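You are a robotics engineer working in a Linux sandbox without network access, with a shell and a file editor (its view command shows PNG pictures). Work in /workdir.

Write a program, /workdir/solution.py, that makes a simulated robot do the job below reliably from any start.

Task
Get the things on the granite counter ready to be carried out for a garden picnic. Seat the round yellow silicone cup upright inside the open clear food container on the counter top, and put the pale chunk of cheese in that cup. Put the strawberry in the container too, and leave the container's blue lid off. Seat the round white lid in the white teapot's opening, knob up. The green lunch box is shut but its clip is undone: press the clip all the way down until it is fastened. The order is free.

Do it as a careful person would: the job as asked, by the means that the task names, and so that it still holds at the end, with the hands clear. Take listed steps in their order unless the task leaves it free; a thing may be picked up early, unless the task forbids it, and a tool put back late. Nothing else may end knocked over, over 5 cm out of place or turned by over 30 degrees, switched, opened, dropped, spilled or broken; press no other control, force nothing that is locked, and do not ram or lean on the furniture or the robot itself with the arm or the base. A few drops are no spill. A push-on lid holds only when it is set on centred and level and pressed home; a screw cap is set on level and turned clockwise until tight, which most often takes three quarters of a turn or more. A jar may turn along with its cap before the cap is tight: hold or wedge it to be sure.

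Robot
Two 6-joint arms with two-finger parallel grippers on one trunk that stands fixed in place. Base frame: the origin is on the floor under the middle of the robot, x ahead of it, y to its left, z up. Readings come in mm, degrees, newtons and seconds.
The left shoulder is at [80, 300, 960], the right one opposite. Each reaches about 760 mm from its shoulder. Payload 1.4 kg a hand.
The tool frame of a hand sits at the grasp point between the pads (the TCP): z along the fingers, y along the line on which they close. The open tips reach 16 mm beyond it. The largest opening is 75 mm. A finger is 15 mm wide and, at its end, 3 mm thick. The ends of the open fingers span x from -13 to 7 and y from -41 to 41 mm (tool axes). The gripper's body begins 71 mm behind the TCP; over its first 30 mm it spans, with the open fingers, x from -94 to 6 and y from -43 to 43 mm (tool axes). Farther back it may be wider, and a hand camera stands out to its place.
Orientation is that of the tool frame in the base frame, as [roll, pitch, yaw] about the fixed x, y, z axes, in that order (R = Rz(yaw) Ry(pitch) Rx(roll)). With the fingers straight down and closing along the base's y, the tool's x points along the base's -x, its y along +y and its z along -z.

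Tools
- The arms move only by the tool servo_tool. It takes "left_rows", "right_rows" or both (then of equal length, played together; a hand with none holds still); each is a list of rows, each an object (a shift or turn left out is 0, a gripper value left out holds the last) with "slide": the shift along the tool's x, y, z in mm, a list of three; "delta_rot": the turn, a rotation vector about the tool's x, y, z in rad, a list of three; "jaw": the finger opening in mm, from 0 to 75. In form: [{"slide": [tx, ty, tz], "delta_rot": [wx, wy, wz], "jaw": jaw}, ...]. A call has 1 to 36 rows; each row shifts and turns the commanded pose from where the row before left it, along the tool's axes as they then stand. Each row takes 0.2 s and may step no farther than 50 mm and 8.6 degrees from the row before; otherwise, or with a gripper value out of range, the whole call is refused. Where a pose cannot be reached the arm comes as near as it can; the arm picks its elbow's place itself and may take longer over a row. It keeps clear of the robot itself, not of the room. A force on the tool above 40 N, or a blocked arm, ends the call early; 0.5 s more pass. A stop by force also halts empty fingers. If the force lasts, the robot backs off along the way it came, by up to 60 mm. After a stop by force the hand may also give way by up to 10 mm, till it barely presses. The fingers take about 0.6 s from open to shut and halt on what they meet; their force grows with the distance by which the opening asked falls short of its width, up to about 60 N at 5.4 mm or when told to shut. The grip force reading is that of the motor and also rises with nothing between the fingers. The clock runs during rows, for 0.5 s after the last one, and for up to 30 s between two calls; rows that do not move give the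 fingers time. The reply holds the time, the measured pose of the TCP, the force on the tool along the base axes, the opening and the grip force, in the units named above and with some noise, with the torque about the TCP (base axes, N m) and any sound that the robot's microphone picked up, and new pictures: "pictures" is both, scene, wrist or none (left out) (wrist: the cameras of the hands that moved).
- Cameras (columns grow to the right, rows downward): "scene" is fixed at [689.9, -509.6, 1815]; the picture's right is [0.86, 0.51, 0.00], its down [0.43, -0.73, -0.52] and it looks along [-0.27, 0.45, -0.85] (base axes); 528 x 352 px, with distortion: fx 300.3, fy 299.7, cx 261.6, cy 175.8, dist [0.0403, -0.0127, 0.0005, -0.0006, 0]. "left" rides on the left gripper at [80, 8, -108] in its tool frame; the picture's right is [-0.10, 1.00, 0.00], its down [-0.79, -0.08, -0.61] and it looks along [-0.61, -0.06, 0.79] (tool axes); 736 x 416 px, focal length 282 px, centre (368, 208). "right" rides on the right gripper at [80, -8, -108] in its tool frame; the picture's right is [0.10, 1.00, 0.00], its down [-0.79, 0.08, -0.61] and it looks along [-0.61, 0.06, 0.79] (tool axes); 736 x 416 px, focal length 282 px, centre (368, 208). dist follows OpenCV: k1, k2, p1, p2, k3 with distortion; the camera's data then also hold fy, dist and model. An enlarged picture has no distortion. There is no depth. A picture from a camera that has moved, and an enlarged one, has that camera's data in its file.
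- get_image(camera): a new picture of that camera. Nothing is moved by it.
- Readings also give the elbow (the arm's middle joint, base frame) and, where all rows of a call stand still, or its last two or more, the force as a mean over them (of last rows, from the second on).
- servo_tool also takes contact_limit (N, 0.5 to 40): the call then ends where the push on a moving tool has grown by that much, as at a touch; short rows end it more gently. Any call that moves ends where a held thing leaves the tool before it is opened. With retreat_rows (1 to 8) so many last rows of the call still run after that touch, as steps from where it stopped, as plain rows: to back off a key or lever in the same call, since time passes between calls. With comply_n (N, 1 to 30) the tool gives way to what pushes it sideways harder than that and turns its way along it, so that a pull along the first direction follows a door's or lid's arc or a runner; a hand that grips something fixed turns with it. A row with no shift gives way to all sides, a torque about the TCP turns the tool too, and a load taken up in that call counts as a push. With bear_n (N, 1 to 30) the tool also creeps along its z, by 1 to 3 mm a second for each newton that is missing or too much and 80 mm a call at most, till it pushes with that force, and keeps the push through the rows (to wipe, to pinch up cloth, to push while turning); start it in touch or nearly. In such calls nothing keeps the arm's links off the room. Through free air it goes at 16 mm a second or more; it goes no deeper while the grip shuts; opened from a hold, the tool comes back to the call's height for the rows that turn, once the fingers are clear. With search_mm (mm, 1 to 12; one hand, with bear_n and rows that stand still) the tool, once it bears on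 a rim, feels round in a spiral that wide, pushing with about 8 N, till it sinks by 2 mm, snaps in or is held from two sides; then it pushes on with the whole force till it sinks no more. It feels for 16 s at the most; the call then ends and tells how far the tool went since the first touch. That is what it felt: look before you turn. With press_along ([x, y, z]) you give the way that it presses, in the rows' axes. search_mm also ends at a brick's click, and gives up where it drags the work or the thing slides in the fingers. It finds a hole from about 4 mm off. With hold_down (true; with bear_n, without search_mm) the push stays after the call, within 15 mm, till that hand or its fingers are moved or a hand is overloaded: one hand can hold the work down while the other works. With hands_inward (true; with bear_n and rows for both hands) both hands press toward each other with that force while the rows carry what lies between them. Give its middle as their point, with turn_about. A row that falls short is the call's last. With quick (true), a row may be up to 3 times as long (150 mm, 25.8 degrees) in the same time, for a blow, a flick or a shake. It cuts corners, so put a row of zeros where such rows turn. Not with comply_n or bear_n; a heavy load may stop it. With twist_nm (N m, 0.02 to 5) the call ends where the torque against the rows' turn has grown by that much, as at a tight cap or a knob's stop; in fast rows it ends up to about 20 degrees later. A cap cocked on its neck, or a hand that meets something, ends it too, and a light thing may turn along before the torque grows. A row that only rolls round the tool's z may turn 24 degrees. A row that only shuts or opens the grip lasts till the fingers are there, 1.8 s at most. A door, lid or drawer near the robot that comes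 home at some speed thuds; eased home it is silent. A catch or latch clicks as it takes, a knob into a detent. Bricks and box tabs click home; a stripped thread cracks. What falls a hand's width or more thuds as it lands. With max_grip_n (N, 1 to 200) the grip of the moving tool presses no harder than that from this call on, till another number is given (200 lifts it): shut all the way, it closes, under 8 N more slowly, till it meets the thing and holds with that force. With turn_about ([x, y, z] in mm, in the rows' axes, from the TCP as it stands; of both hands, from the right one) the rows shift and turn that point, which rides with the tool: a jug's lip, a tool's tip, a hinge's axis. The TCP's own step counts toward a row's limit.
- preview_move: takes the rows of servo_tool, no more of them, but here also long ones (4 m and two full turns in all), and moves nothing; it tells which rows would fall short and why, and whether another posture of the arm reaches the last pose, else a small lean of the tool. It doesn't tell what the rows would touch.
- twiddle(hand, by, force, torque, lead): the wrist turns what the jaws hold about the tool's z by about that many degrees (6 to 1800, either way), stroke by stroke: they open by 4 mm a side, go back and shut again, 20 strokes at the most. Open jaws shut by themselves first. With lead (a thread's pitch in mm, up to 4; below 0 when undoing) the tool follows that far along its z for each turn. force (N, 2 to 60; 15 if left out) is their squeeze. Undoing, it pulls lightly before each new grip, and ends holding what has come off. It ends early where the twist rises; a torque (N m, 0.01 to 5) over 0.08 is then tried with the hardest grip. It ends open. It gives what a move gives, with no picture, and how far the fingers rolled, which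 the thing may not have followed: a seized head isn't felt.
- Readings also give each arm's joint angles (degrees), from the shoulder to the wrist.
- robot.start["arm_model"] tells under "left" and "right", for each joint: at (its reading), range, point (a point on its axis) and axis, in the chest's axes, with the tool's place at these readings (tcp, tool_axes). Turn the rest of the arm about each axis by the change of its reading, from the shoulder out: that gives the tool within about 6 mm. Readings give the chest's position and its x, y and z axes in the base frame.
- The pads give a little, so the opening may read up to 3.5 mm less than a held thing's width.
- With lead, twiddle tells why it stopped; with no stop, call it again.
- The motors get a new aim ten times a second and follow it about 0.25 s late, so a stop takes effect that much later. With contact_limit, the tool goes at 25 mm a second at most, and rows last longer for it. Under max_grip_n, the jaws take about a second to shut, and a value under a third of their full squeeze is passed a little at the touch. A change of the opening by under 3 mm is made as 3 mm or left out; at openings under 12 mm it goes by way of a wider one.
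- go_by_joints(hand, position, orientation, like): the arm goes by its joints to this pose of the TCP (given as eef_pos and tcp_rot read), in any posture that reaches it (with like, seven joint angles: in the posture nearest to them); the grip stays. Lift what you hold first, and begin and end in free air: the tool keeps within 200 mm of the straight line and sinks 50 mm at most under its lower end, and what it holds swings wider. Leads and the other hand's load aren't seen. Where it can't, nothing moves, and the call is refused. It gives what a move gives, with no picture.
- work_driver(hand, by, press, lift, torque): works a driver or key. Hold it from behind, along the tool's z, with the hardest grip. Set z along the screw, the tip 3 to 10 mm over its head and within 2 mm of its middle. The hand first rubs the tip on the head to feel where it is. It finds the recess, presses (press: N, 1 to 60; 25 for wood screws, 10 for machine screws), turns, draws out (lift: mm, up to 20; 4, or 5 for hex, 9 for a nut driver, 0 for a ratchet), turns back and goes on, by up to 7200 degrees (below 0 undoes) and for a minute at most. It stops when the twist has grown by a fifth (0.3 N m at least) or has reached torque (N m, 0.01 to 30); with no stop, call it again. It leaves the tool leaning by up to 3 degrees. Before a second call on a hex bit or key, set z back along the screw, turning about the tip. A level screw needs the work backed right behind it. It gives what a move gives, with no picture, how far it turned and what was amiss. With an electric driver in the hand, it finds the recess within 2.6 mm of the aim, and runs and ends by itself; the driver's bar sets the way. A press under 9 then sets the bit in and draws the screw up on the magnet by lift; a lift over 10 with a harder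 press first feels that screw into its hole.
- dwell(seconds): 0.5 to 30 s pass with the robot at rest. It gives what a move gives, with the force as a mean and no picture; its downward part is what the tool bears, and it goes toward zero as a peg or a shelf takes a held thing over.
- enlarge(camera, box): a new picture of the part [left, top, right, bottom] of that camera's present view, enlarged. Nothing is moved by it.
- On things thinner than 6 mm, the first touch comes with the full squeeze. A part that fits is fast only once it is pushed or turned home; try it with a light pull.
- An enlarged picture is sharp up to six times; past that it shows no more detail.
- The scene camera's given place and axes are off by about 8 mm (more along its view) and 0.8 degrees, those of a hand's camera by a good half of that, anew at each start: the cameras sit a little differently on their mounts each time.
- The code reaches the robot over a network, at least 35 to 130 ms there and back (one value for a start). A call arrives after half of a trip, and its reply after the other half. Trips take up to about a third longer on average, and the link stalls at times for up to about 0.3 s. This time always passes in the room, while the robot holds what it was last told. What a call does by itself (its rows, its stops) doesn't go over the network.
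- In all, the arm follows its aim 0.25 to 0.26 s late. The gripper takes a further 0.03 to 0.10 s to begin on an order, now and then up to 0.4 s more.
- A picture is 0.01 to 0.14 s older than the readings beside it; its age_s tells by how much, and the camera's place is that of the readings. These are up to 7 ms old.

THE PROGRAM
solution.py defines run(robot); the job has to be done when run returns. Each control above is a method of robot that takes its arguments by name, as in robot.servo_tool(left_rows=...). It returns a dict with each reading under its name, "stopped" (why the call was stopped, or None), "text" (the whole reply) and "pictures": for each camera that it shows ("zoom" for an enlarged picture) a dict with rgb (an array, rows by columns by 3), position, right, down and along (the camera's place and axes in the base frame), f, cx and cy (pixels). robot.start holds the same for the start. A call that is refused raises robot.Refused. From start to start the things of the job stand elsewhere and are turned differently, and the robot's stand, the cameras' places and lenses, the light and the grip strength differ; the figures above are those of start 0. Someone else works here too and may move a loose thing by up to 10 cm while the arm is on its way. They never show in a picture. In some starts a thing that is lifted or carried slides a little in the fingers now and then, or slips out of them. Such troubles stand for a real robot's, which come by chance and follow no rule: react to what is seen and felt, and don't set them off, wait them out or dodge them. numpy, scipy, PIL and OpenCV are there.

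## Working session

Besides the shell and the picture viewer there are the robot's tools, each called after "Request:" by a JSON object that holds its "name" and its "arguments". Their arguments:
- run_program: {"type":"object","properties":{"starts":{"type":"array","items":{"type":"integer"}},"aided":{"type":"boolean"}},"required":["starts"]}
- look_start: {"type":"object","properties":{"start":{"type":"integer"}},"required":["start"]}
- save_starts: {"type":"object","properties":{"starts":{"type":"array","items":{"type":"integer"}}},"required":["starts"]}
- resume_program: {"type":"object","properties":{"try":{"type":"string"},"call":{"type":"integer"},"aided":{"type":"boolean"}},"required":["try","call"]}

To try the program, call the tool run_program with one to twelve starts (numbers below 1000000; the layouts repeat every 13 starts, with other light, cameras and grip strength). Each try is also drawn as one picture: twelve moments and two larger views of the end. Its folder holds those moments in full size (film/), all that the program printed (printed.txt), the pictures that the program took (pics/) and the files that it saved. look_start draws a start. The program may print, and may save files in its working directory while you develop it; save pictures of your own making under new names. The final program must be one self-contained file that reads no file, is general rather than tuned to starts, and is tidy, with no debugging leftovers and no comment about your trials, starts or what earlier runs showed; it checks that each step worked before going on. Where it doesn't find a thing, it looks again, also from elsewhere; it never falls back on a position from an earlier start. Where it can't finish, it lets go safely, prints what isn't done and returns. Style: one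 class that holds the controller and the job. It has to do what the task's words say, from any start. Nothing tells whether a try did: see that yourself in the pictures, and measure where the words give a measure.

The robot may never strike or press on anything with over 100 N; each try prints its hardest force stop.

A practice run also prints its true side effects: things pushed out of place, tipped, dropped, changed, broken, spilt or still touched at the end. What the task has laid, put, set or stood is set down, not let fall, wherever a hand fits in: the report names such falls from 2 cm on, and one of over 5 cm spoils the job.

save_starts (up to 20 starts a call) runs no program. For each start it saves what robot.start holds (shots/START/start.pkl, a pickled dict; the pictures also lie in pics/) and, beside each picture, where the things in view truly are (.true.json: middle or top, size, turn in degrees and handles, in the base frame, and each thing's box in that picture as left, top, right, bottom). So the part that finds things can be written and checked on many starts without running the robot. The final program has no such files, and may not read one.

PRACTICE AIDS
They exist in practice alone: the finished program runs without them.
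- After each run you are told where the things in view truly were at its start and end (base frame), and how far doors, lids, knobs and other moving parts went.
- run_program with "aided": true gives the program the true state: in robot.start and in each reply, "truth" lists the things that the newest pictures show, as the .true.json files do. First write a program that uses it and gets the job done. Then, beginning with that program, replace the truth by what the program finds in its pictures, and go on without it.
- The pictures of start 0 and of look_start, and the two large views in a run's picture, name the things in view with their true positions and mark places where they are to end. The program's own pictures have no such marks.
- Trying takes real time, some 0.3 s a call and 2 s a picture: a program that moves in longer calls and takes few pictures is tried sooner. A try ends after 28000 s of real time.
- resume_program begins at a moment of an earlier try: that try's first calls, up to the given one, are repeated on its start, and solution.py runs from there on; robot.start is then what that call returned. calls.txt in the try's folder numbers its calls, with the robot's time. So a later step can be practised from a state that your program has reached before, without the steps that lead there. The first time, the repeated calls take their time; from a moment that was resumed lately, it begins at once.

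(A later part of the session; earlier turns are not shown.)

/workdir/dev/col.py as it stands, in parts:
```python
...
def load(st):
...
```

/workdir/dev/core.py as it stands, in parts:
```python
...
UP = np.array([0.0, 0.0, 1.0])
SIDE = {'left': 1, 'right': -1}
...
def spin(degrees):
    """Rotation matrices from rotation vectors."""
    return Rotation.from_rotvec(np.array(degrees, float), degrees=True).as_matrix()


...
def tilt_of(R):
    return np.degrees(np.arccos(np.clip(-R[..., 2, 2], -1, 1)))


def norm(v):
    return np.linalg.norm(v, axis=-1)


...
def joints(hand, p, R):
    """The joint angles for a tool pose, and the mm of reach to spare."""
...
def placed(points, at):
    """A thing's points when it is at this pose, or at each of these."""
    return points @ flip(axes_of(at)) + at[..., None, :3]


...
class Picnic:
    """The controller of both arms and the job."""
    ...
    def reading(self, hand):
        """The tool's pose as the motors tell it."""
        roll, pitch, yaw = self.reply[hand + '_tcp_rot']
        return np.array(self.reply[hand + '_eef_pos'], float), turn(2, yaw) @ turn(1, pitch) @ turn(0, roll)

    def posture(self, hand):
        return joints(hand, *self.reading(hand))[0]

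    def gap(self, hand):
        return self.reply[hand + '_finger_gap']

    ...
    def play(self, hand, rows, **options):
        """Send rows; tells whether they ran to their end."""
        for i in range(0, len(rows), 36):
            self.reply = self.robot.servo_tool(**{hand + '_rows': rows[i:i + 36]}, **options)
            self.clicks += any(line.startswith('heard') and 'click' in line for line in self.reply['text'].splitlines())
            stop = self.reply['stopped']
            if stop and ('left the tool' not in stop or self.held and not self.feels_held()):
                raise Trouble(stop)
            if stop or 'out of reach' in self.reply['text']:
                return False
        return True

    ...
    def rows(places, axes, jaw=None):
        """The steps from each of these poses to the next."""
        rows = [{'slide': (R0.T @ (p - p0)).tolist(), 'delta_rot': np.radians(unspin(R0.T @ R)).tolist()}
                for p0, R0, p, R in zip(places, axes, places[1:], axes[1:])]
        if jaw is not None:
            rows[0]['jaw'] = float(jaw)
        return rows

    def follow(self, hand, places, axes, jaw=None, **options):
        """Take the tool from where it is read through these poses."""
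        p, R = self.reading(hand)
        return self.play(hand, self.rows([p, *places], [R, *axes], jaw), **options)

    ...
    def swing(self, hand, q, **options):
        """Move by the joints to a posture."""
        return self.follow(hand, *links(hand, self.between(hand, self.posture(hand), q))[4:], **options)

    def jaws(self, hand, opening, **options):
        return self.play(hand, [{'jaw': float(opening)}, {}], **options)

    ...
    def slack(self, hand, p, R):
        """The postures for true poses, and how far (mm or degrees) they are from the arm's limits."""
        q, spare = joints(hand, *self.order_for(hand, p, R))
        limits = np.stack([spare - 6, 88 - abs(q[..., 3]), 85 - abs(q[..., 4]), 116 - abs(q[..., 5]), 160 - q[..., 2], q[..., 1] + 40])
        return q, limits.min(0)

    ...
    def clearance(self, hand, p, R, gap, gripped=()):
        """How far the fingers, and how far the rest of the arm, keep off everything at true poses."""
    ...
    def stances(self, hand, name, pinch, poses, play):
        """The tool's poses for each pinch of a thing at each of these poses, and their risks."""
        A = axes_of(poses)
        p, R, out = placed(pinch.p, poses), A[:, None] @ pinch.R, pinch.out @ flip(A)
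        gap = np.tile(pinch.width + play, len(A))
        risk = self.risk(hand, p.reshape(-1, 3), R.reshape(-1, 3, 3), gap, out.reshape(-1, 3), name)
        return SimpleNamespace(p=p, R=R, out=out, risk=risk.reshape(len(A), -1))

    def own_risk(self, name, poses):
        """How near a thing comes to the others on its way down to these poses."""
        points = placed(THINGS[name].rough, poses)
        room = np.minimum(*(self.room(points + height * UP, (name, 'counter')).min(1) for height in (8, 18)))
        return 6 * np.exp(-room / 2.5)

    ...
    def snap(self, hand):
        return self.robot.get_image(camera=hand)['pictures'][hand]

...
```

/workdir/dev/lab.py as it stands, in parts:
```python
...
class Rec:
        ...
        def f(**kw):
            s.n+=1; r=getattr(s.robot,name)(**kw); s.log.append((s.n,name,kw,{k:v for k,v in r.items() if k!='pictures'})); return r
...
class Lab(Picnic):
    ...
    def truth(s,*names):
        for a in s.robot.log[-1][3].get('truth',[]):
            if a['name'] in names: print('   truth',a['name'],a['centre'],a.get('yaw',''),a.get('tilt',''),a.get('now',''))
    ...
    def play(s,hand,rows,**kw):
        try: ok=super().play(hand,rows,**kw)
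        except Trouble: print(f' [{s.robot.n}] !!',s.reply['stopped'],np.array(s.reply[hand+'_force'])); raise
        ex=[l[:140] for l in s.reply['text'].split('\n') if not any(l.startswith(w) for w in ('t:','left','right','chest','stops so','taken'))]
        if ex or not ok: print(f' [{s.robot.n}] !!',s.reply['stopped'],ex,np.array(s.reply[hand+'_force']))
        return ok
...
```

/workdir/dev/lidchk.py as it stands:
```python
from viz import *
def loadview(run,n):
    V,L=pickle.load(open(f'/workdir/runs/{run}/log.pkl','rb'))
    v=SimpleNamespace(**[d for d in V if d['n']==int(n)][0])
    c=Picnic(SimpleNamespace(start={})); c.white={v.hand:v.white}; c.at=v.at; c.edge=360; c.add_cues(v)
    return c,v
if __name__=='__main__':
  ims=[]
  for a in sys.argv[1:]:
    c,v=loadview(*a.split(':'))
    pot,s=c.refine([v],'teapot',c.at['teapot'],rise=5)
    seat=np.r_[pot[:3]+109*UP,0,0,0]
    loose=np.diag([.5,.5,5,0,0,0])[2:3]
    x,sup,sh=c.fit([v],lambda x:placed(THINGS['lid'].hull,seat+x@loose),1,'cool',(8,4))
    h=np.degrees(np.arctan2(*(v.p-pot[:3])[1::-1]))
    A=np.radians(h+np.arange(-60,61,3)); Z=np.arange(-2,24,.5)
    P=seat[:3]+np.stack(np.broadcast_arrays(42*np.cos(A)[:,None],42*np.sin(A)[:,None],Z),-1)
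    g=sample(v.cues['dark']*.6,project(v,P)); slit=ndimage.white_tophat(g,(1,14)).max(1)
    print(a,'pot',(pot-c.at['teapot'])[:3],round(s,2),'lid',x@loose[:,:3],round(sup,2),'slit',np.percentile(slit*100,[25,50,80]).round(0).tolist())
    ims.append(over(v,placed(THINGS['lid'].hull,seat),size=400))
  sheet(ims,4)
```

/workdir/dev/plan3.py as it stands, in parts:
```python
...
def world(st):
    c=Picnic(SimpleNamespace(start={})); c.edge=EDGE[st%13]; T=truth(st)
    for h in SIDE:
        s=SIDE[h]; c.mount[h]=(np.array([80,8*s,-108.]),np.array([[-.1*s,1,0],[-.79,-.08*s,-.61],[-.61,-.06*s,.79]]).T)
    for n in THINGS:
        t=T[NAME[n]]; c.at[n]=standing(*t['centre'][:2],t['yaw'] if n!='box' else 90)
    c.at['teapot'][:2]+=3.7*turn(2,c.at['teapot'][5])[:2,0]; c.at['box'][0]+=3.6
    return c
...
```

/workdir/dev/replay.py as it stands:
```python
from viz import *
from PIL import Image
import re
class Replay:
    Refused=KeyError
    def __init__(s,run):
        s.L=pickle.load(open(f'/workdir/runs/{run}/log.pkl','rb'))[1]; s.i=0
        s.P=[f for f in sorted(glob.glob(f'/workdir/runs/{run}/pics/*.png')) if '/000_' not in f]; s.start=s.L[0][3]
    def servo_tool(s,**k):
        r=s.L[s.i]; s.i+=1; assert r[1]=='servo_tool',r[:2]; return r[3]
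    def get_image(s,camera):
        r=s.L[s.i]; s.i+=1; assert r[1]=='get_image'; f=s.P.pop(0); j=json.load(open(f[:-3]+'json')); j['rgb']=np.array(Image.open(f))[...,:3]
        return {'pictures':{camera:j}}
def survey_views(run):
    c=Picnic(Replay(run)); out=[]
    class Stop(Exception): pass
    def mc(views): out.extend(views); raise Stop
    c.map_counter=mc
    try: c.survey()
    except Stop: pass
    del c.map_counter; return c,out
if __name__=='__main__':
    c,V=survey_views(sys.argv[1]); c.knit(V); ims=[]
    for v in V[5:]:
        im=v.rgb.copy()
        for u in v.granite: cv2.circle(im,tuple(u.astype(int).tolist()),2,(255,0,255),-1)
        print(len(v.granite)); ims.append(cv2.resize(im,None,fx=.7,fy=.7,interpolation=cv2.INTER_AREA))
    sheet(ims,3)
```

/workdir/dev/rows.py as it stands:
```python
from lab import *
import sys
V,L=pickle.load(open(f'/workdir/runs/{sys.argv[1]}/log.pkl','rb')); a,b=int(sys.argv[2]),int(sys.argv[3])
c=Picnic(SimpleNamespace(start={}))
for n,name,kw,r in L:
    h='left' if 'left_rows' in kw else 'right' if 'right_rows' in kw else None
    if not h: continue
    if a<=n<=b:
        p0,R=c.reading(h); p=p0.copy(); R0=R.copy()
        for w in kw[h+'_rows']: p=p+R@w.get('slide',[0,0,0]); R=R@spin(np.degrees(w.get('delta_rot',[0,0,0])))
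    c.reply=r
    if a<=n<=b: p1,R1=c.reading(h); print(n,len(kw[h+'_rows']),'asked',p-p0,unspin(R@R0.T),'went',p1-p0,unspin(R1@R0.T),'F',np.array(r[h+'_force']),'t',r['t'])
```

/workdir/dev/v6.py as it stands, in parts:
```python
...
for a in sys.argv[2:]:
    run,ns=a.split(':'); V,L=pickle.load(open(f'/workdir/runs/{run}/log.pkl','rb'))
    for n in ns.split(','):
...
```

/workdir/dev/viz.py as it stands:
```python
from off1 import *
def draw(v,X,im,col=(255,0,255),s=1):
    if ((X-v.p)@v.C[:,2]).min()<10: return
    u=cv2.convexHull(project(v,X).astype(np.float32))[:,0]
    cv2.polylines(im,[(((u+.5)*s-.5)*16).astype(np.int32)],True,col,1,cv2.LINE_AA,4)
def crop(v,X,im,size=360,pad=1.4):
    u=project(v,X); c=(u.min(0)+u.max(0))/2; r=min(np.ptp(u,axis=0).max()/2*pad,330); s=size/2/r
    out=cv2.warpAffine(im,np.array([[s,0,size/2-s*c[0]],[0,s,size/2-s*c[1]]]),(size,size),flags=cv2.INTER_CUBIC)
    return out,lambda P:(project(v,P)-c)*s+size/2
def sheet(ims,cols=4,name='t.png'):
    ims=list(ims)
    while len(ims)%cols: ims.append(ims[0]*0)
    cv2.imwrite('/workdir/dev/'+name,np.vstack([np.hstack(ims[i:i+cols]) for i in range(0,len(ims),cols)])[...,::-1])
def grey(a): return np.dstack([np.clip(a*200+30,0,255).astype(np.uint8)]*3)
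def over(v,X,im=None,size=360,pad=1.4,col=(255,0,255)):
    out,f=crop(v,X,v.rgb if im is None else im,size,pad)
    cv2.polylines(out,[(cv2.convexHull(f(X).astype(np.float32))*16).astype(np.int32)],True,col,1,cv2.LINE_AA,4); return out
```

Request:
{"name": "resume_program", "arguments": {"try": "040_start3", "call": 57}}

```text
start 3: the program crashed; ended at 109 s after 29 calls; force stops 1, the hardest at 40 N; side effects: teapot lid is still touched; picture: runs/043_start3/film.png
truly, at the start (base frame, mm): muffin cup middle [531.0, 244.0, 930.0], turned -18.0 degrees; food container middle [662.0, 124.0, 943.0], turned 115.0 degrees; parmesan chunk middle [520.0, 51.0, 927.0], turned -31.0 degrees; strawberry middle [467.0, 134.0, 928.0], turned 0.0 degrees; teapot lid middle [419.0, -221.0, 934.0], turned -2.0 degrees; teapot middle [679.0, -236.0, 973.0], turned -53.0 degrees; lunch box clip middle [591.0, 360.0, 976.0], turned to 90.0 degrees (shut 0.0, open 90.0); dishwasher start button middle [326.0, -275.0, 835.0], slid to -0.0 (shut 0.0, open 3.0); narrow cabinet drawer middle [531.0, 437.0, 775.0], slid to 0.0 (shut 0.0, open 400.0); lunch box lid middle [679.0, 362.0, 982.0], turned to -0.0 degrees (shut 0.0, open 105.0); lunch box middle [678.0, 360.0, 936.0], turned -90.0 degrees
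truly, at the end (base frame, mm): muffin cup middle [531.0, 244.0, 930.0], turned -18.0 degrees; food container middle [662.0, 124.0, 943.0], turned 115.0 degrees; parmesan chunk middle [520.0, 51.0, 927.0], turned -31.0 degrees; strawberry middle [467.0, 134.0, 928.0], turned 0.0 degrees; teapot lid middle [668.0, -242.0, 1050.0], turned 4.0 degrees; teapot middle [679.0, -236.0, 973.0], turned -53.0 degrees; lunch box clip middle [591.0, 360.0, 976.0], turned to 90.0 degrees (shut 0.0, open 90.0); garbage disposal switch middle [937.0, -180.0, 1081.0], turned to -24.0 degrees (shut -24.0, open 24.0); lunch box lid middle [679.0, 362.0, 982.0], turned to -0.0 degrees (shut 0.0, open 105.0); lid middle [822.0, 50.0, 919.0], turned -90.0 degrees; narrow cabinet drawer middle [531.0, 437.0, 775.0], slid to 0.0 (shut 0.0, open 400.0); lunch box middle [678.0, 360.0, 936.0], turned -90.0 degrees
truly, parts that move: lunch box clip turns from 0 (shut) to 90 (open) degrees: 90 at the start, 90 to 90 on the way, 90 at the end; dishwasher start button slides from 0 (shut) to 3 (open) mm: -0 at the start, -0 to -0 on the way, -0 at the end; narrow cabinet drawer slides from 0 (shut) to 400 (open) mm: 0 at the start, 0 to 0 on the way, 0 at the end; lunch box lid turns from 0 (shut) to 105 (open) degrees: -0 at the start, -0 to -0 on the way, -0 at the end; garbage disposal switch turns from -24 (shut) to 24 (open) degrees: -24 at the start, -24 to -24 on the way, -24 at the end
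 [61] !! stopped in row 1 (right hand): the force on the tool passed its limit at 40 N (the readings are from after the stop); the commanded pose is now the measured one [11.4  0.3  4.6]
Traceback (most recent call last):
  File "solution.py", line 12, in run
    seq('2mm',[-2]*10+[2]*20+[-2]*10)
    ~~~^^^^^^^^^^^^^^^^^^^^^^^^^^^^^^
  File "solution.py", line 9, in seq
    p,R=c.reading(h); dz=np.atleast_1d(dz); c.follow(h,[p+UP*d for d in np.cumsum(dz)],[R]*len(dz)); cum+=dz.sum(); out.append(f"{cum:.0f}:{c.reading(h)[0][2]-z0:.1f}({c.reply[h+'_force'][2]:.0f})")
                                            ~~~~~~~~^^^^^^^^^^^^^^^^^^^^^^^^^^^^^^^^^^^^^^^^^^^^^^^
  File "/workdir/dev/core.py", line 338, in follow
    return self.play(hand, self.rows([p, *places], [R, *axes], jaw), **options)
           ~~~~~~~~~^^^^^^^^^^^^^^^^^^^^^^^^^^^^^^^^^^^^^^^^^^^^^^^^^^^^^^^^^^^
  File "/workdir/dev/lab.py", line 51, in play
    try: ok=super().play(hand,rows,**kw)
            ~~~~~~~~~~~~^^^^^^^^^^^^^^^^
  File "/workdir/dev/core.py", line 321, in play
    raise Trouble(stop)
core.Trouble: stopped in row 1 (right hand): the force on the tool passed its limit at 40 N (the readings are from after the stop); the commanded pose is now the measured one
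```

```bash
cat /workdir/runs/043_start3/log.txt
```

```text
still 0:0.1(-8) 0:0.2(-8)
```

```bash
cd /workdir; tail -32 runs/043_start3/calls.txt | cut -c1-260; ls runs/043_start3 runs/043_start3/film
```

```text
55 84.7 s servo_tool
56 85.5 s servo_tool
57 86.2 s servo_tool
58 87.0 s servo_tool
59 87.8 s servo_tool
60 88.5 s servo_tool
61 89.3 s servo_tool
62 90.0 s servo_tool
63 90.8 s servo_tool
64 91.6 s servo_tool
65 92.3 s servo_tool
66 93.1 s servo_tool
67 93.9 s servo_tool
68 94.6 s servo_tool
69 95.4 s servo_tool
70 96.2 s servo_tool
71 96.9 s servo_tool
72 97.7 s servo_tool
73 98.4 s servo_tool
74 99.2 s servo_tool
75 100.1 s servo_tool
76 100.8 s servo_tool
77 101.6 s servo_tool
78 102.3 s servo_tool
79 103.1 s servo_tool
80 103.9 s servo_tool
81 104.6 s servo_tool
82 105.4 s servo_tool
83 106.2 s servo_tool
84 106.9 s servo_tool
85 107.7 s servo_tool
86 109.1 s servo_tool
runs/043_start3:
calls.txt
film
film.png
log.txt
printed.txt
solution.py

runs/043_start3/film:
00_85s.png
01_85s.png
02_91s.png
03_91s.png
04_96s.png
05_96s.png
06_102s.png
07_102s.png
08_108s.png
09_108s.png
10_109s.png
11_109s.png
```

```bash
cd /workdir; cat > solution.py <<'E'
import sys
sys.path.insert(0,'/workdir/dev')
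from lab import *
def run(robot):
    c=Lab(robot,'/workdir/runs/040_start3/surveyed.pkl'); h='right'; f=open('log.txt','w')
    q=c.posture(h); c.swing(h,q+[0,-6,0,0,0,0]); c.swing(h,q+[17,-6,0,0,0,0]); c.swing(h,q+[17,0,4,0,0,0]); z0=c.reading(h)[0][2]
    def seq(tag,steps):
        print(tag,end=' ',file=f); cum=0
        for dz in steps:
            p,R=c.reading(h); dz=np.atleast_1d(dz); c.follow(h,[p+UP*d for d in np.cumsum(dz)],[R]*len(dz)); cum+=dz.sum(); q=c.posture(h)
            print(f"{cum:.0f}:{c.reading(h)[0][2]-z0:.1f}({c.reply[h+'_force'][2]:.0f};{q[1]:.1f},{q[2]:.1f})",end=' ',file=f,flush=True)
        print(file=f)
    seq('10mm',[-10,10,-10,10,-10,-10,-10,10,10,10])
    seq('3mm',[-3]*10+[3]*10)
    seq('20mm',[-20,20,-20,20])
    seq('loops',[[-10,0,0,0,10],[-10,0,0,0,10],[-10,-10,0,10,10],-10,[10,0,0,0,-10],[10,0,0,0,-10]])
E
```

```text
(no output)
```

Request:
{"name": "resume_program", "arguments": {"try": "040_start3", "call": 57}}

```text
start 3: the program ran to its end; ended at 125 s after 43 calls; force stops 0; side effects: teapot lid is still touched; picture: runs/044_start3/film.png
truly, at the start (base frame, mm): muffin cup middle [531.0, 244.0, 930.0], turned -18.0 degrees; food container middle [662.0, 124.0, 943.0], turned 115.0 degrees; parmesan chunk middle [520.0, 51.0, 927.0], turned -31.0 degrees; strawberry middle [467.0, 134.0, 928.0], turned 0.0 degrees; teapot lid middle [419.0, -221.0, 934.0], turned -2.0 degrees; teapot middle [679.0, -236.0, 973.0], turned -53.0 degrees; lunch box clip middle [591.0, 360.0, 976.0], turned to 90.0 degrees (shut 0.0, open 90.0); dishwasher start button middle [326.0, -275.0, 835.0], slid to -0.0 (shut 0.0, open 3.0); narrow cabinet drawer middle [531.0, 437.0, 775.0], slid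 to 0.0 (shut 0.0, open 400.0); lunch box lid middle [679.0, 362.0, 982.0], turned to -0.0 degrees (shut 0.0, open 105.0); lunch box middle [678.0, 360.0, 936.0], turned -90.0 degrees
truly, at the end (base frame, mm): muffin cup middle [531.0, 244.0, 930.0], turned -18.0 degrees; food container middle [662.0, 124.0, 943.0], turned 115.0 degrees; parmesan chunk middle [520.0, 51.0, 927.0], turned -31.0 degrees; strawberry middle [467.0, 134.0, 928.0], turned 0.0 degrees; teapot lid middle [628.0, -71.0, 1023.0], turned 21.0 degrees; teapot middle [679.0, -236.0, 973.0], turned -53.0 degrees; lunch box clip middle [591.0, 360.0, 976.0], turned to 90.0 degrees (shut 0.0, open 90.0); lid middle [822.0, 50.0, 919.0], turned -90.0 degrees; garbage disposal switch middle [937.0, -180.0, 1081.0], turned to -24.0 degrees (shut -24.0, open 24.0); lunch box lid middle [679.0, 362.0, 982.0], turned to -0.0 degrees (shut 0.0, open 105.0); narrow cabinet drawer middle [531.0, 437.0, 775.0], slid to 0.0 (shut 0.0, open 400.0); lunch box middle [678.0, 360.0, 936.0], turned -90.0 degrees
truly, parts that move: lunch box clip turns from 0 (shut) to 90 (open) degrees: 90 at the start, 90 to 90 on the way, 90 at the end; dishwasher start button slides from 0 (shut) to 3 (open) mm: -0 at the start, -0 to -0 on the way, -0 at the end; narrow cabinet drawer slides from 0 (shut) to 400 (open) mm: 0 at the start, 0 to 0 on the way, 0 at the end; lunch box lid turns from 0 (shut) to 105 (open) degrees: -0 at the start, -0 to -0 on the way, -0 at the end; garbage disposal switch turns from -24 (shut) to 24 (open) degrees: -24 at the start, -24 to -24 on the way, -24 at the end
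```

```bash
cat /workdir/runs/044_start3/log.txt
```

```text
10mm -10:-27.0(-6;39.5,48.4) 0:1.4(-3;39.0,44.3) -10:-26.4(4;39.5,48.2) 0:6.3(-5;38.8,43.9) -10:-21.3(4;39.4,47.5) -20:-35.8(3;39.0,51.3) -30:-43.6(3;38.2,54.6) -20:-31.2(-4;37.9,52.8) -10:-5.9(-4;37.6,48.6) 0:0.8(-7;39.1,44.1) 
3mm -3:-1.9(2;39.3,44.2) -6:-11.8(4;39.5,45.7) -9:-21.6(2;39.6,47.2) -12:-26.6(1;39.6,48.3) -15:-29.4(3;39.4,49.4) -18:-32.0(3;39.0,50.6) -21:-35.9(3;38.8,51.9) -24:-38.7(0;38.7,52.6) -27:-41.9(3;38.7,53.4) -30:-42.7(1;38.4,54.3) -27:-42.8(-6;38.4,54.2) -24:-36.6(-3;38.2,53.3) -21:-32.9(-4;38.2,52.7) -18:-24.7(-4;38.0,51.5) -15:-14.1(-0;37.9,49.8) -12:-10.9(-4;38.1,48.6) -9:-8.9(-5;38.3,47.7) -6:-6.0(-7;38.9,46.0) -3:-1.6(-6;39.4,44.2) 0:1.4(-1;39.6,43.1) 
20mm -20:-38.2(4;39.7,50.5) 0:7.3(-7;39.0,43.3) -20:-36.8(4;38.5,52.2) 0:6.3(-2;38.1,45.1) 
loops 0:3.6(-7;38.6,44.6) 0:0.1(-3;38.9,44.7) 0:5.6(-8;38.5,44.4) -10:-26.2(3;39.4,48.4) -10:-27.8(4;39.3,48.7) -10:-26.5(2;39.3,48.5) 
```

```bash
cd /workdir/dev; cat > lead.py <<'E'
from lab import *
import sys,glob
for run in sys.argv[1:]:
    V,L=pickle.load(open(f'/workdir/runs/{run}/log.pkl','rb')); c=Picnic(SimpleNamespace(start=None)); S={h:np.zeros(6) for h in SIDE}; D={h:[[] for _ in range(6)] for h in SIDE}
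    for n,name,kw,r in L:
        h='left' if 'left_rows' in kw else 'right' if 'right_rows' in kw else None
        if not h: continue
        if c.reply is None: c.reply=r; continue
        p,R=c.reading(h); Q=[c.posture(h)]
        for w in kw[h+'_rows']: p=p+R@w.get('slide',[0,0,0]); R=R@spin(np.degrees(w.get('delta_rot',[0,0,0]))); Q.append(joints(h,p,R)[0])
        c.reply=r; s0=S[h].copy(); s=s0.copy()
        for d in np.diff(Q,axis=0): s=np.clip(s+d/1.5,-1,1)
        S[h]=s; off=c.posture(h)-Q[-1]
        if r['stopped'] or 'out of reach' in r['text'] or kw.get('quick'): S[h]*=0; continue
        for j in range(6):
            if abs(s[j]-s0[j])>1.9: D[h][j].append(off[j]*s[j])
    print(run,*[h[0]+' '+' '.join(f'{np.median(d):.1f}±{np.subtract(*np.percentile(d,[75,25]))/1.35:.1f}' if d else '-' for d in D[h])+' |' for h in SIDE])
E
python3 lead.py 028_start0 034_start1 034_start9 040_start2 040_start3 040_start5 040_start12 018_start17 018_start20
```

```text
028_start0 l -0.4±0.1 -1.0±0.0 -0.6±0.2 -0.4±0.4 -0.5±0.0 -0.6±0.3 | r -0.1±0.2 -1.1±0.1 -0.6±0.3 -0.5±0.6 - -0.7±0.1 |
034_start1 l -0.3±0.2 -0.8±0.5 -0.6±0.7 -0.3±0.4 -0.2±0.6 -0.6±0.4 | r -0.2±0.3 -1.5±0.4 -1.1±1.1 -0.8±1.0 -0.5±0.5 -0.7±0.4 |
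034_start9 l -0.4±0.4 -0.5±0.4 -0.5±0.5 -0.7±0.5 -0.3±0.6 -0.7±0.5 | r -0.3±0.2 -1.2±0.4 -0.8±0.7 -0.4±0.5 -0.3±0.6 -0.4±0.4 |
040_start2 l -0.2±0.3 -1.2±0.5 -0.3±0.3 -0.7±0.3 -0.9±0.1 -0.4±0.3 | r 0.1±0.5 -0.9±0.8 -0.9±0.7 -0.9±0.6 -0.4±0.4 -0.4±0.4 |
040_start3 l -0.3±0.2 -1.4±1.3 -1.2±0.9 -1.2±1.0 -0.8±0.4 -0.5±0.3 | r -0.2±0.3 -0.9±0.5 -1.0±0.9 -0.6±0.7 -0.7±0.4 -0.4±0.7 |
040_start5 l -0.4±0.3 -1.2±0.6 -0.8±0.6 -0.8±0.5 -0.4±0.6 -0.8±0.2 | r -0.3±0.2 -1.1±0.4 -0.9±0.5 -0.6±0.3 -0.6±0.5 -0.5±0.3 |
040_start12 l -0.5±0.4 -1.1±0.9 -0.8±0.6 -0.8±0.9 -0.4±0.5 -0.4±0.3 | r -0.2±0.1 -1.1±0.6 -0.6±0.8 -0.5±0.6 -0.8±0.2 -0.5±0.3 |
018_start17 l -0.4±0.3 -1.3±0.8 -0.7±0.4 0.1±0.0 - -1.1±0.1 | r -0.5±0.2 -1.1±0.1 - 0.2±0.4 - -0.5±0.0 |
018_start20 l -0.5±0.1 -1.8±0.5 -0.8±0.2 -0.5±0.1 - -0.6±0.0 | r -0.4±0.1 -1.1±0.4 1.0±0.0 0.3±0.0 - -0.6±0.0 |
```

```bash
cd /workdir/dev
grep -E "^ \[3[3-6].\]" ../runs/040_start5/printed.txt | cut -c1-120; python3 rows.py 040_start5 347 360 | cut -c1-140; python3 - <<'E'
from lidchk import *
V,L=pickle.load(open('/workdir/runs/040_start5/log.pkl','rb')); ims=[]
for d in V:
    if 346<=d['n']<=366:
        v=SimpleNamespace(**d); X=placed(THINGS['container'].hull,v.at['container']); im=crop(v,X,v.rgb,size=400,pad=1.1)[0]; cv2.putText(im,str(v.n),(2,16),0,.6,(255,0,0),2); ims.append(im)
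sheet(ims,3)
E
```

```text
 [330] look left 377 moved [0.5 2.1 0.2] at [ 570.2   87.7 1053. ] tilt 33
 [332] look left 285 moved [0.8 1.5 0. ] at [ 617.2  154.9 1023.9] tilt 44
 [336] look left 281 moved [ 0.1  0.2 -0.3] at [622.5 153.7 966.4] tilt 44
 [341] look left 238 moved [-0.4 -1.3 -0.1] at [626.  160.4 946.4] tilt 44
 [345] look left 240 moved [-0.   0.   0.2] at [626.7 160.2 981.3] tilt 44
 [347] look left 216 moved [ 0.8  1.8 -0.1] at [ 599.4   44.6 1030.5] tilt 47
 [351] look left 195 moved [-0.3 -0.7 -0.4] at [599.6  40.  986.8] tilt 45
 [360] look left 244 moved [-0.1  0.1 -0.8] at [ 535.6   49.5 1024.9] tilt 36
 [363] look right 292 moved [-0.5  0.4 -0. ] at [ 541.2   18.3 1038.6] tilt 38
 [366] look left 272 moved [-0.2  0.3  0.8] at [ 560.5   90.4 1049.9] tilt 28
 [368] look left 309 moved [ 0.1  1.3 -0.4] at [ 443.6  129.  1007.4] tilt 44
348 1 asked [  0.4  -4.6 -12.1] [ 0.8  1.8 -0.6] went [  2.3  -3.8 -13.6] [ 0.9  1.7 -0.5] F [ 5.4 -0.9  2.8] t 570.4
349 3 asked [ -1.3  -0.7 -20.5] [-0.   0.1 -0.2] went [ -2.   -0.6 -33.9] [ 0.7  1.4 -0.1] F [ 9.3 -4.9  2.2] t 571.6
350 1 asked [ 0.2 -0.4  5.4] [-0.8 -1.3 -0.1] went [0.4 0.1 3.9] [-0.7 -1.  -0.1] F [11.5 -6.2  4. ] t 572.4
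352 2 asked [  0.1  -0.  -14.4] [ 0.  -0.3  0.2] went [ -0.2  -0.8 -13.7] [ 0.  -0.1 -0.2] F [ 7.2 -3.1  2.1] t 573.8
353 1 asked [ 0.4  0.7 -8.7] [-0.  -0.2  0.4] went [ 0.5 -0.6 -8.4] [-0.2 -0.5  0.1] F [ 7.9 -3.9  1.4] t 574.6
354 1 asked [-0.1  1.3 -0.3] [ 0.  0. -0.] went [-0.3  0.6  0. ] [0. 0. 0.] F [ 7.1 -3.2  1.3] t 575.4
356 4 asked [0. 0. 0.] [0. 0. 0.] went [ 0.2  0.  -0.5] [-0.1 -0.2  0. ] F [ 3.  -0.9 -1. ] t 577.1
357 3 asked [-6.4 -2.6 21.5] [ 0.1  0.2 -0. ] went [-5.5 -2.1 18.6] [ 0.1  0.  -0.3] F [ 0.2  0.3 -1.4] t 578.2
358 3 asked [-6.6  4.4 44.7] [0.  0.2 0.3] went [-7.   5.1 58. ] [-0.4 -0.9  0.3] F [-6.3  3.6 -4.6] t 579.5
359 13 asked [-55.6  10.   -4.2] [ 69.  -12.3 -42.3] went [-55.2   7.3 -10.5] [ 68.5 -11.4 -42.6] F [ 7.2 -5.6  2.5] t 582.9
```

View /workdir/dev/t.png

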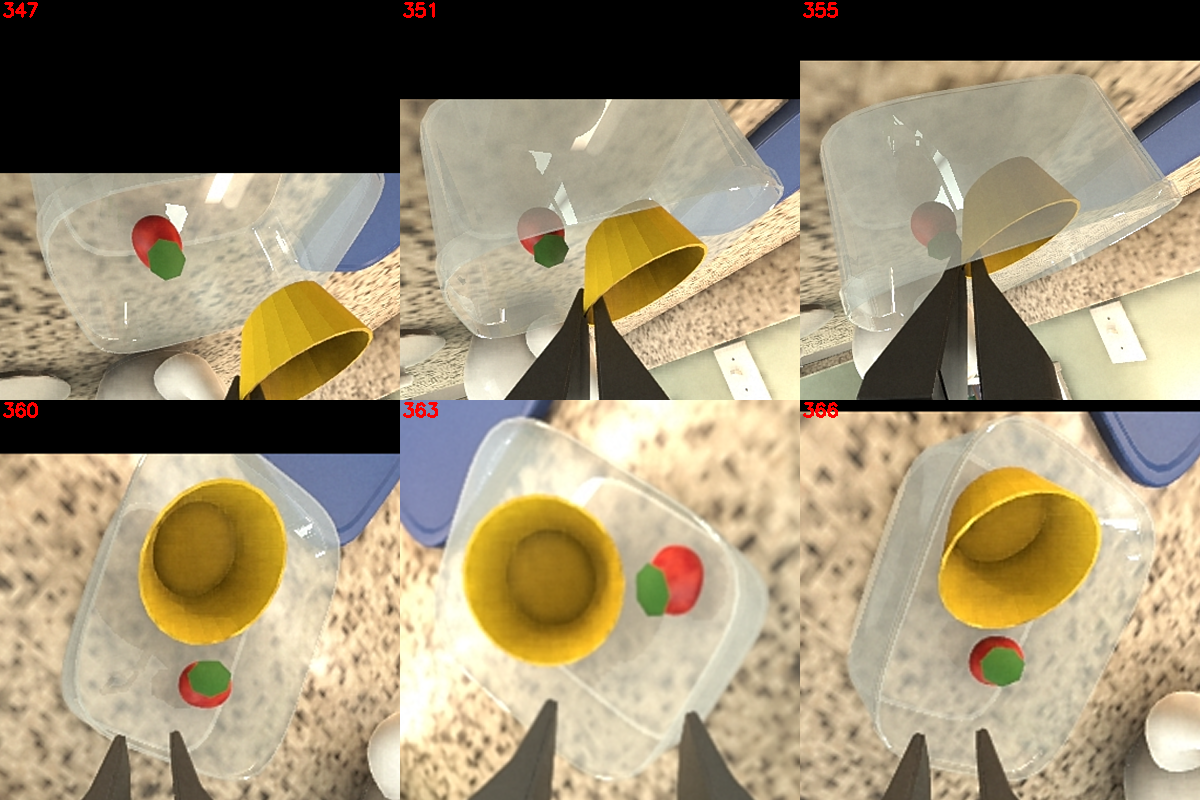

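```bash
cd /workdir; cat > solution.py <<'E'
import sys
sys.path.insert(0,'/workdir/dev')
from lab import *
def run(robot):
    c=Lab(robot,'/workdir/runs/040_start5/berry.pkl'); h='left'; L=pickle.load(open('/workdir/runs/040_start5/log.pkl','rb'))[1]
    c.reply=L[353][3]
    def show(t): c.snap(h); print(t,c.gap(h),c.reading(h)[0],end=' '); c.truth('muffin cup')
    show('held')
    for n,name,kw,r in L[355:358]:
        print(n,kw['left_rows'][0].get('jaw')); c.play(h,kw['left_rows']); show(n)
E
```

```text
(no output)
```

Request:
{"name": "resume_program", "arguments": {"try": "040_start5", "call": 355, "aided": true}}

```text
start 5: the program ran to its end; ended at 580 s after 7 calls; force stops 0; side effects: strawberry broken; picture: runs/045_start5/film.png
truly, at the start (base frame, mm): muffin cup middle [650.0, 190.0, 930.0], turned 46.0 degrees; food container middle [616.0, 47.0, 943.0], turned -161.0 degrees; parmesan chunk middle [454.0, 131.0, 927.0], turned -176.0 degrees; strawberry middle [453.0, 232.0, 928.0], turned -64.0 degrees; teapot lid middle [507.0, -127.0, 934.0], turned -154.0 degrees; teapot middle [650.0, -166.0, 973.0], turned -90.0 degrees; lunch box clip middle [539.0, 370.0, 976.0], turned to 90.0 degrees (shut 0.0, open 90.0); dishwasher start button middle [426.0, -325.0, 835.0], slid to -0.0 (shut 0.0, open 3.0); lunch box middle [626.0, 370.0, 936.0], turned -90.0 degrees; lunch box lid middle [627.0, 372.0, 982.0], turned to -0.0 degrees (shut 0.0, open 105.0); narrow cabinet drawer middle [631.0, 387.0, 775.0], slid to 0.0 (shut 0.0, open 400.0)
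truly, at the end (base frame, mm): muffin cup middle [638.0, 56.0, 934.0], turned 13.0 degrees; food container middle [616.0, 46.0, 943.0], turned -161.0 degrees; parmesan chunk middle [454.0, 131.0, 927.0], turned -176.0 degrees; strawberry middle [607.0, 19.0, 932.0], turned -105.0 degrees; teapot lid middle [531.0, -172.0, 934.0], turned -155.0 degrees; teapot middle [650.0, -166.0, 973.0], turned -90.0 degrees; lid middle [770.0, 60.0, 919.0], turned -90.0 degrees; dishwasher start button middle [426.0, -325.0, 835.0], slid to -0.0 (shut 0.0, open 3.0); lunch box lid middle [627.0, 372.0, 982.0], turned to -0.0 degrees (shut 0.0, open 105.0); lunch box middle [626.0, 370.0, 936.0], turned -90.0 degrees; narrow cabinet drawer middle [631.0, 387.0, 775.0], slid to 0.0 (shut 0.0, open 400.0)
truly, parts that move: lunch box clip turns from 0 (shut) to 90 (open) degrees: 90 at the start, 90 to 90 on the way, 90 at the end; dishwasher start button slides from 0 (shut) to 3 (open) mm: -0 at the start, -0 to -0 on the way, -0 at the end; lunch box lid turns from 0 (shut) to 105 (open) degrees: -0 at the start, -0 to -0 on the way, -0 at the end; narrow cabinet drawer slides from 0 (shut) to 400 (open) mm: 0 at the start, 0 to 0 on the way, 0 at the end; garbage disposal switch turns from -24 (shut) to 24 (open) degrees: -24 at the start, -24 to -24 on the way, -24 at the end
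held 3.5 [602.1  31.8 970.8]    truth muffin cup [630.0, 53.0, 947.0] 18.0 4 
356 13.5
356 13.7 [602.3  31.9 970.2]    truth muffin cup [638.0, 56.0, 934.0] 13.0 1 
357 None
357 13.7 [597.1  29.4 989. ]    truth muffin cup [638.0, 56.0, 934.0] 13.0 1 
358 None
358 13.7 [ 589.7   34.  1045.6]    truth muffin cup [638.0, 56.0, 934.0] 13.0 1
```

```bash
cd /workdir; cat > solution.py <<'E'
import sys
sys.path.insert(0,'/workdir/dev')
from lab import *
def run(robot):
    c=Lab(robot,'/workdir/runs/040_start5/berry.pkl'); h='left'; L=pickle.load(open('/workdir/runs/040_start5/log.pkl','rb'))[1]
    c.reply=L[353][3]; f=open('log.txt','w'); sys.stdout=f
    def show(t): c.snap(h); print(t,c.gap(h),c.reply[h+'_gripper_force'],c.reading(h)[0],end=' '); c.truth('muffin cup')
    p0=c.reading(h)[0]
    def to(dz):
        for i in range(10):
            q=c.posture(h); e=p0[2]+dz-c.reading(h)[0][2]
            if abs(e)<1: break
            c.swing(h,q-[0,np.degrees(e/600),0,0,0,0])
    for up,force,op in ((2,8,10),(7,8,10),(7,2,10),(13,2,10),(13,8,20),(13,8,6)):
        to(-13); c.jaws(h,0,max_grip_n=force); to(up-13); show(f'held {up} {force} {op}')
        c.play(h,[{'jaw':c.gap(h)+op},{},{},{}]); show('   open')
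        c.jaws(h,24)
    f.flush()
E
```

```text
(no output)
```

Request:
{"name": "resume_program", "arguments": {"try": "040_start5", "call": 355, "aided": true}}

```text
start 5: the program crashed; ended at 578 s after 3 calls; force stops 1, the hardest at 40 N; side effects: strawberry broken; muffin cup is still touched; picture: runs/046_start5/film.png
truly, at the start (base frame, mm): muffin cup middle [650.0, 190.0, 930.0], turned 46.0 degrees; food container middle [616.0, 47.0, 943.0], turned -161.0 degrees; parmesan chunk middle [454.0, 131.0, 927.0], turned -176.0 degrees; strawberry middle [453.0, 232.0, 928.0], turned -64.0 degrees; teapot lid middle [507.0, -127.0, 934.0], turned -154.0 degrees; teapot middle [650.0, -166.0, 973.0], turned -90.0 degrees; lunch box clip middle [539.0, 370.0, 976.0], turned to 90.0 degrees (shut 0.0, open 90.0); dishwasher start button middle [426.0, -325.0, 835.0], slid to -0.0 (shut 0.0, open 3.0); lunch box middle [626.0, 370.0, 936.0], turned -90.0 degrees; lunch box lid middle [627.0, 372.0, 982.0], turned to -0.0 degrees (shut 0.0, open 105.0); narrow cabinet drawer middle [631.0, 387.0, 775.0], slid to 0.0 (shut 0.0, open 400.0)
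truly, at the end (base frame, mm): muffin cup middle [632.0, 51.0, 938.0], turned 18.0 degrees; food container middle [623.0, 48.0, 943.0], turned -164.0 degrees; parmesan chunk middle [454.0, 131.0, 927.0], turned -176.0 degrees; strawberry middle [602.0, 13.0, 931.0], turned -106.0 degrees; teapot lid middle [531.0, -172.0, 934.0], turned -155.0 degrees; teapot middle [650.0, -166.0, 973.0], turned -90.0 degrees; lid middle [770.0, 60.0, 919.0], turned -90.0 degrees; dishwasher start button middle [426.0, -325.0, 835.0], slid to -0.0 (shut 0.0, open 3.0); lunch box lid middle [627.0, 372.0, 982.0], turned to -0.0 degrees (shut 0.0, open 105.0); narrow cabinet drawer middle [631.0, 387.0, 775.0], slid to 0.0 (shut 0.0, open 400.0)
truly, parts that move: lunch box clip turns from 0 (shut) to 90 (open) degrees: 90 at the start, 90 to 90 on the way, 90 at the end; dishwasher start button slides from 0 (shut) to 3 (open) mm: -0 at the start, -0 to -0 on the way, -0 at the end; lunch box lid turns from 0 (shut) to 105 (open) degrees: -0 at the start, -0 to -0 on the way, -0 at the end; narrow cabinet drawer slides from 0 (shut) to 400 (open) mm: 0 at the start, 0 to 0 on the way, 0 at the end
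Traceback (most recent call last):
  File "solution.py", line 15, in run
    to(-13); c.jaws(h,0,max_grip_n=force); to(up-13); show(f'held {up} {force} {op}')
    ~~^^^^^
  File "solution.py", line 13, in to
    c.swing(h,q-[0,np.degrees(e/600),0,0,0,0])
    ~~~~~~~^^^^^^^^^^^^^^^^^^^^^^^^^^^^^^^^^^^
  File "/workdir/dev/core.py", line 371, in swing
    return self.follow(hand, *links(hand, self.between(hand, self.posture(hand), q))[4:], **options)
           ~~~~~~~~~~~^^^^^^^^^^^^^^^^^^^^^^^^^^^^^^^^^^^^^^^^^^^^^^^^^^^^^^^^^^^^^^^^^^^^^^^^^^^^^^
  File "/workdir/dev/core.py", line 338, in follow
    return self.play(hand, self.rows([p, *places], [R, *axes], jaw), **options)
           ~~~~~~~~~^^^^^^^^^^^^^^^^^^^^^^^^^^^^^^^^^^^^^^^^^^^^^^^^^^^^^^^^^^^
  File "/workdir/dev/lab.py", line 51, in play
    try: ok=super().play(hand,rows,**kw)
            ~~~~~~~~~~~~^^^^^^^^^^^^^^^^
  File "/workdir/dev/core.py", line 321, in play
    raise Trouble(stop)
core.Trouble: stopped in row 1 (left hand): the force on the tool passed its limit at 40 N (the readings are from after the stop); the commanded pose is now the measured one
```

```bash
cat /workdir/runs/046_start5/log.txt
```

```text
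 [333] !! stopped in row 1 (left hand): the force on the tool passed its limit at 40 N (the readings are from after the stop); the commanded pose is now the measured one [ 2.8 -1.1  1.7]
```

```bash
cd /workdir/dev; cat > plan4.py <<'E'
from plan3 import *
how=HANDLING['cup']
for st in (3,5,1,4,9,2,0):
  s=f'L{st}'
  for pull in (0,36):
    c=world(st); at=c.at['container']; sh=min(SHOULDER.values(),key=lambda x:norm(at[:2]-x[:2])); d=sh[:2]-at[:2]; at[:2]+=pull*d/norm(d); c.at.pop('lid'); c.at.pop('berry'); c.at.pop('cheese'); c.at.pop('cup')
    for lean in (5,12):
        u=c.chance.uniform(-1,1,(2500,6)); local=np.c_[u[:,:2]*[23,11],5+(u[:,2]+1)*5]; g=np.c_[placed(local,at),u[:,3:]*[lean,lean,180]]; g[:,2]+=21*np.sin(np.radians(norm(g[:,3:5]))); g=g[norm(g[:,3:5])<lean*1.1]; local=local[norm(u[:,3:5])<1.1]
        cost=(local[:,2]-5)/4+(norm(g[:,3:5])/10)**2+c.own_risk('cup',g)+(abs(local[:,0])<10)*2; out=[]
        for h in SIDE:
            S=c.stances(h,'cup',how.pinch,g,how.narrow); r=S.risk+cost[:,None]; i,k=np.unravel_index(r.argmin(),r.shape); 
            out.append((r.min(),h[0],tilt_of(S.R[i,k]),local[i],norm(g[i,3:5]),c.clearance(h,S.p[i,k][None],S.R[i,k][None],13,('counter',))[0][0],c.slack(h,S.p[i,k],S.R[i,k])[0]))
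        r=min(out,key=lambda a:a[0]); s+=f' | {r[0]:.1f}{r[1]} t{r[2]:.0f} z{r[3][2]:.0f} ln{r[4]:.0f} cl{r[5]:.0f} el{r[6][2]:.0f} ro{r[6][5]:.0f}'
  print(s,flush=True)
E
time python3 plan4.py
```

```text
L3 | 2.9l t45 z10 ln4 cl7 el47 ro-28 | 2.6l t51 z8 ln10 cl9 el59 ro-30 | 1.7l t36 z7 ln5 cl7 el53 ro-48 | 1.5l t41 z5 ln6 cl7 el49 ro-21
L5 | 2.1l t44 z5 ln5 cl6 el56 ro37 | 2.3l t39 z5 ln3 cl6 el44 ro46 | 1.1l t33 z6 ln4 cl7 el54 ro44 | 1.0l t35 z5 ln3 cl8 el57 ro45
L1 | 2.0r t42 z6 ln5 cl9 el50 ro-47 | 2.3r t42 z6 ln6 cl6 el48 ro-51 | 1.5r t35 z8 ln4 cl9 el56 ro-40 | 1.3r t33 z6 ln6 cl9 el53 ro-50
L4 | 1.8r t42 z7 ln5 cl12 el51 ro23 | 1.8r t46 z7 ln8 cl10 el52 ro10 | 1.5r t38 z7 ln5 cl15 el59 ro22 | 1.4r t41 z7 ln8 cl12 el59 ro8
L9 | 1.5r t37 z6 ln5 cl10 el53 ro-42 | 1.6r t41 z5 ln7 cl9 el54 ro-56 | 1.1r t20 z6 ln4 cl11 el54 ro-80 | 1.1r t29 z6 ln6 cl9 el55 ro-44
L2 | 1.8r t36 z6 ln3 cl7 el52 ro-65 | 2.0r t32 z8 ln3 cl7 el51 ro-64 | 1.1r t25 z6 ln3 cl11 el56 ro-62 | 1.3r t23 z6 ln4 cl8 el58 ro-66
L0 | 0.9l t29 z6 ln4 cl8 el61 ro46 | 0.9l t27 z5 ln3 cl8 el56 ro46 | 0.8l t23 z6 ln4 cl9 el62 ro43 | 0.7l t24 z5 ln3 cl9 el65 ro44
real	1m51.465s
user	3m10.240s
sys	0m8.647s
```

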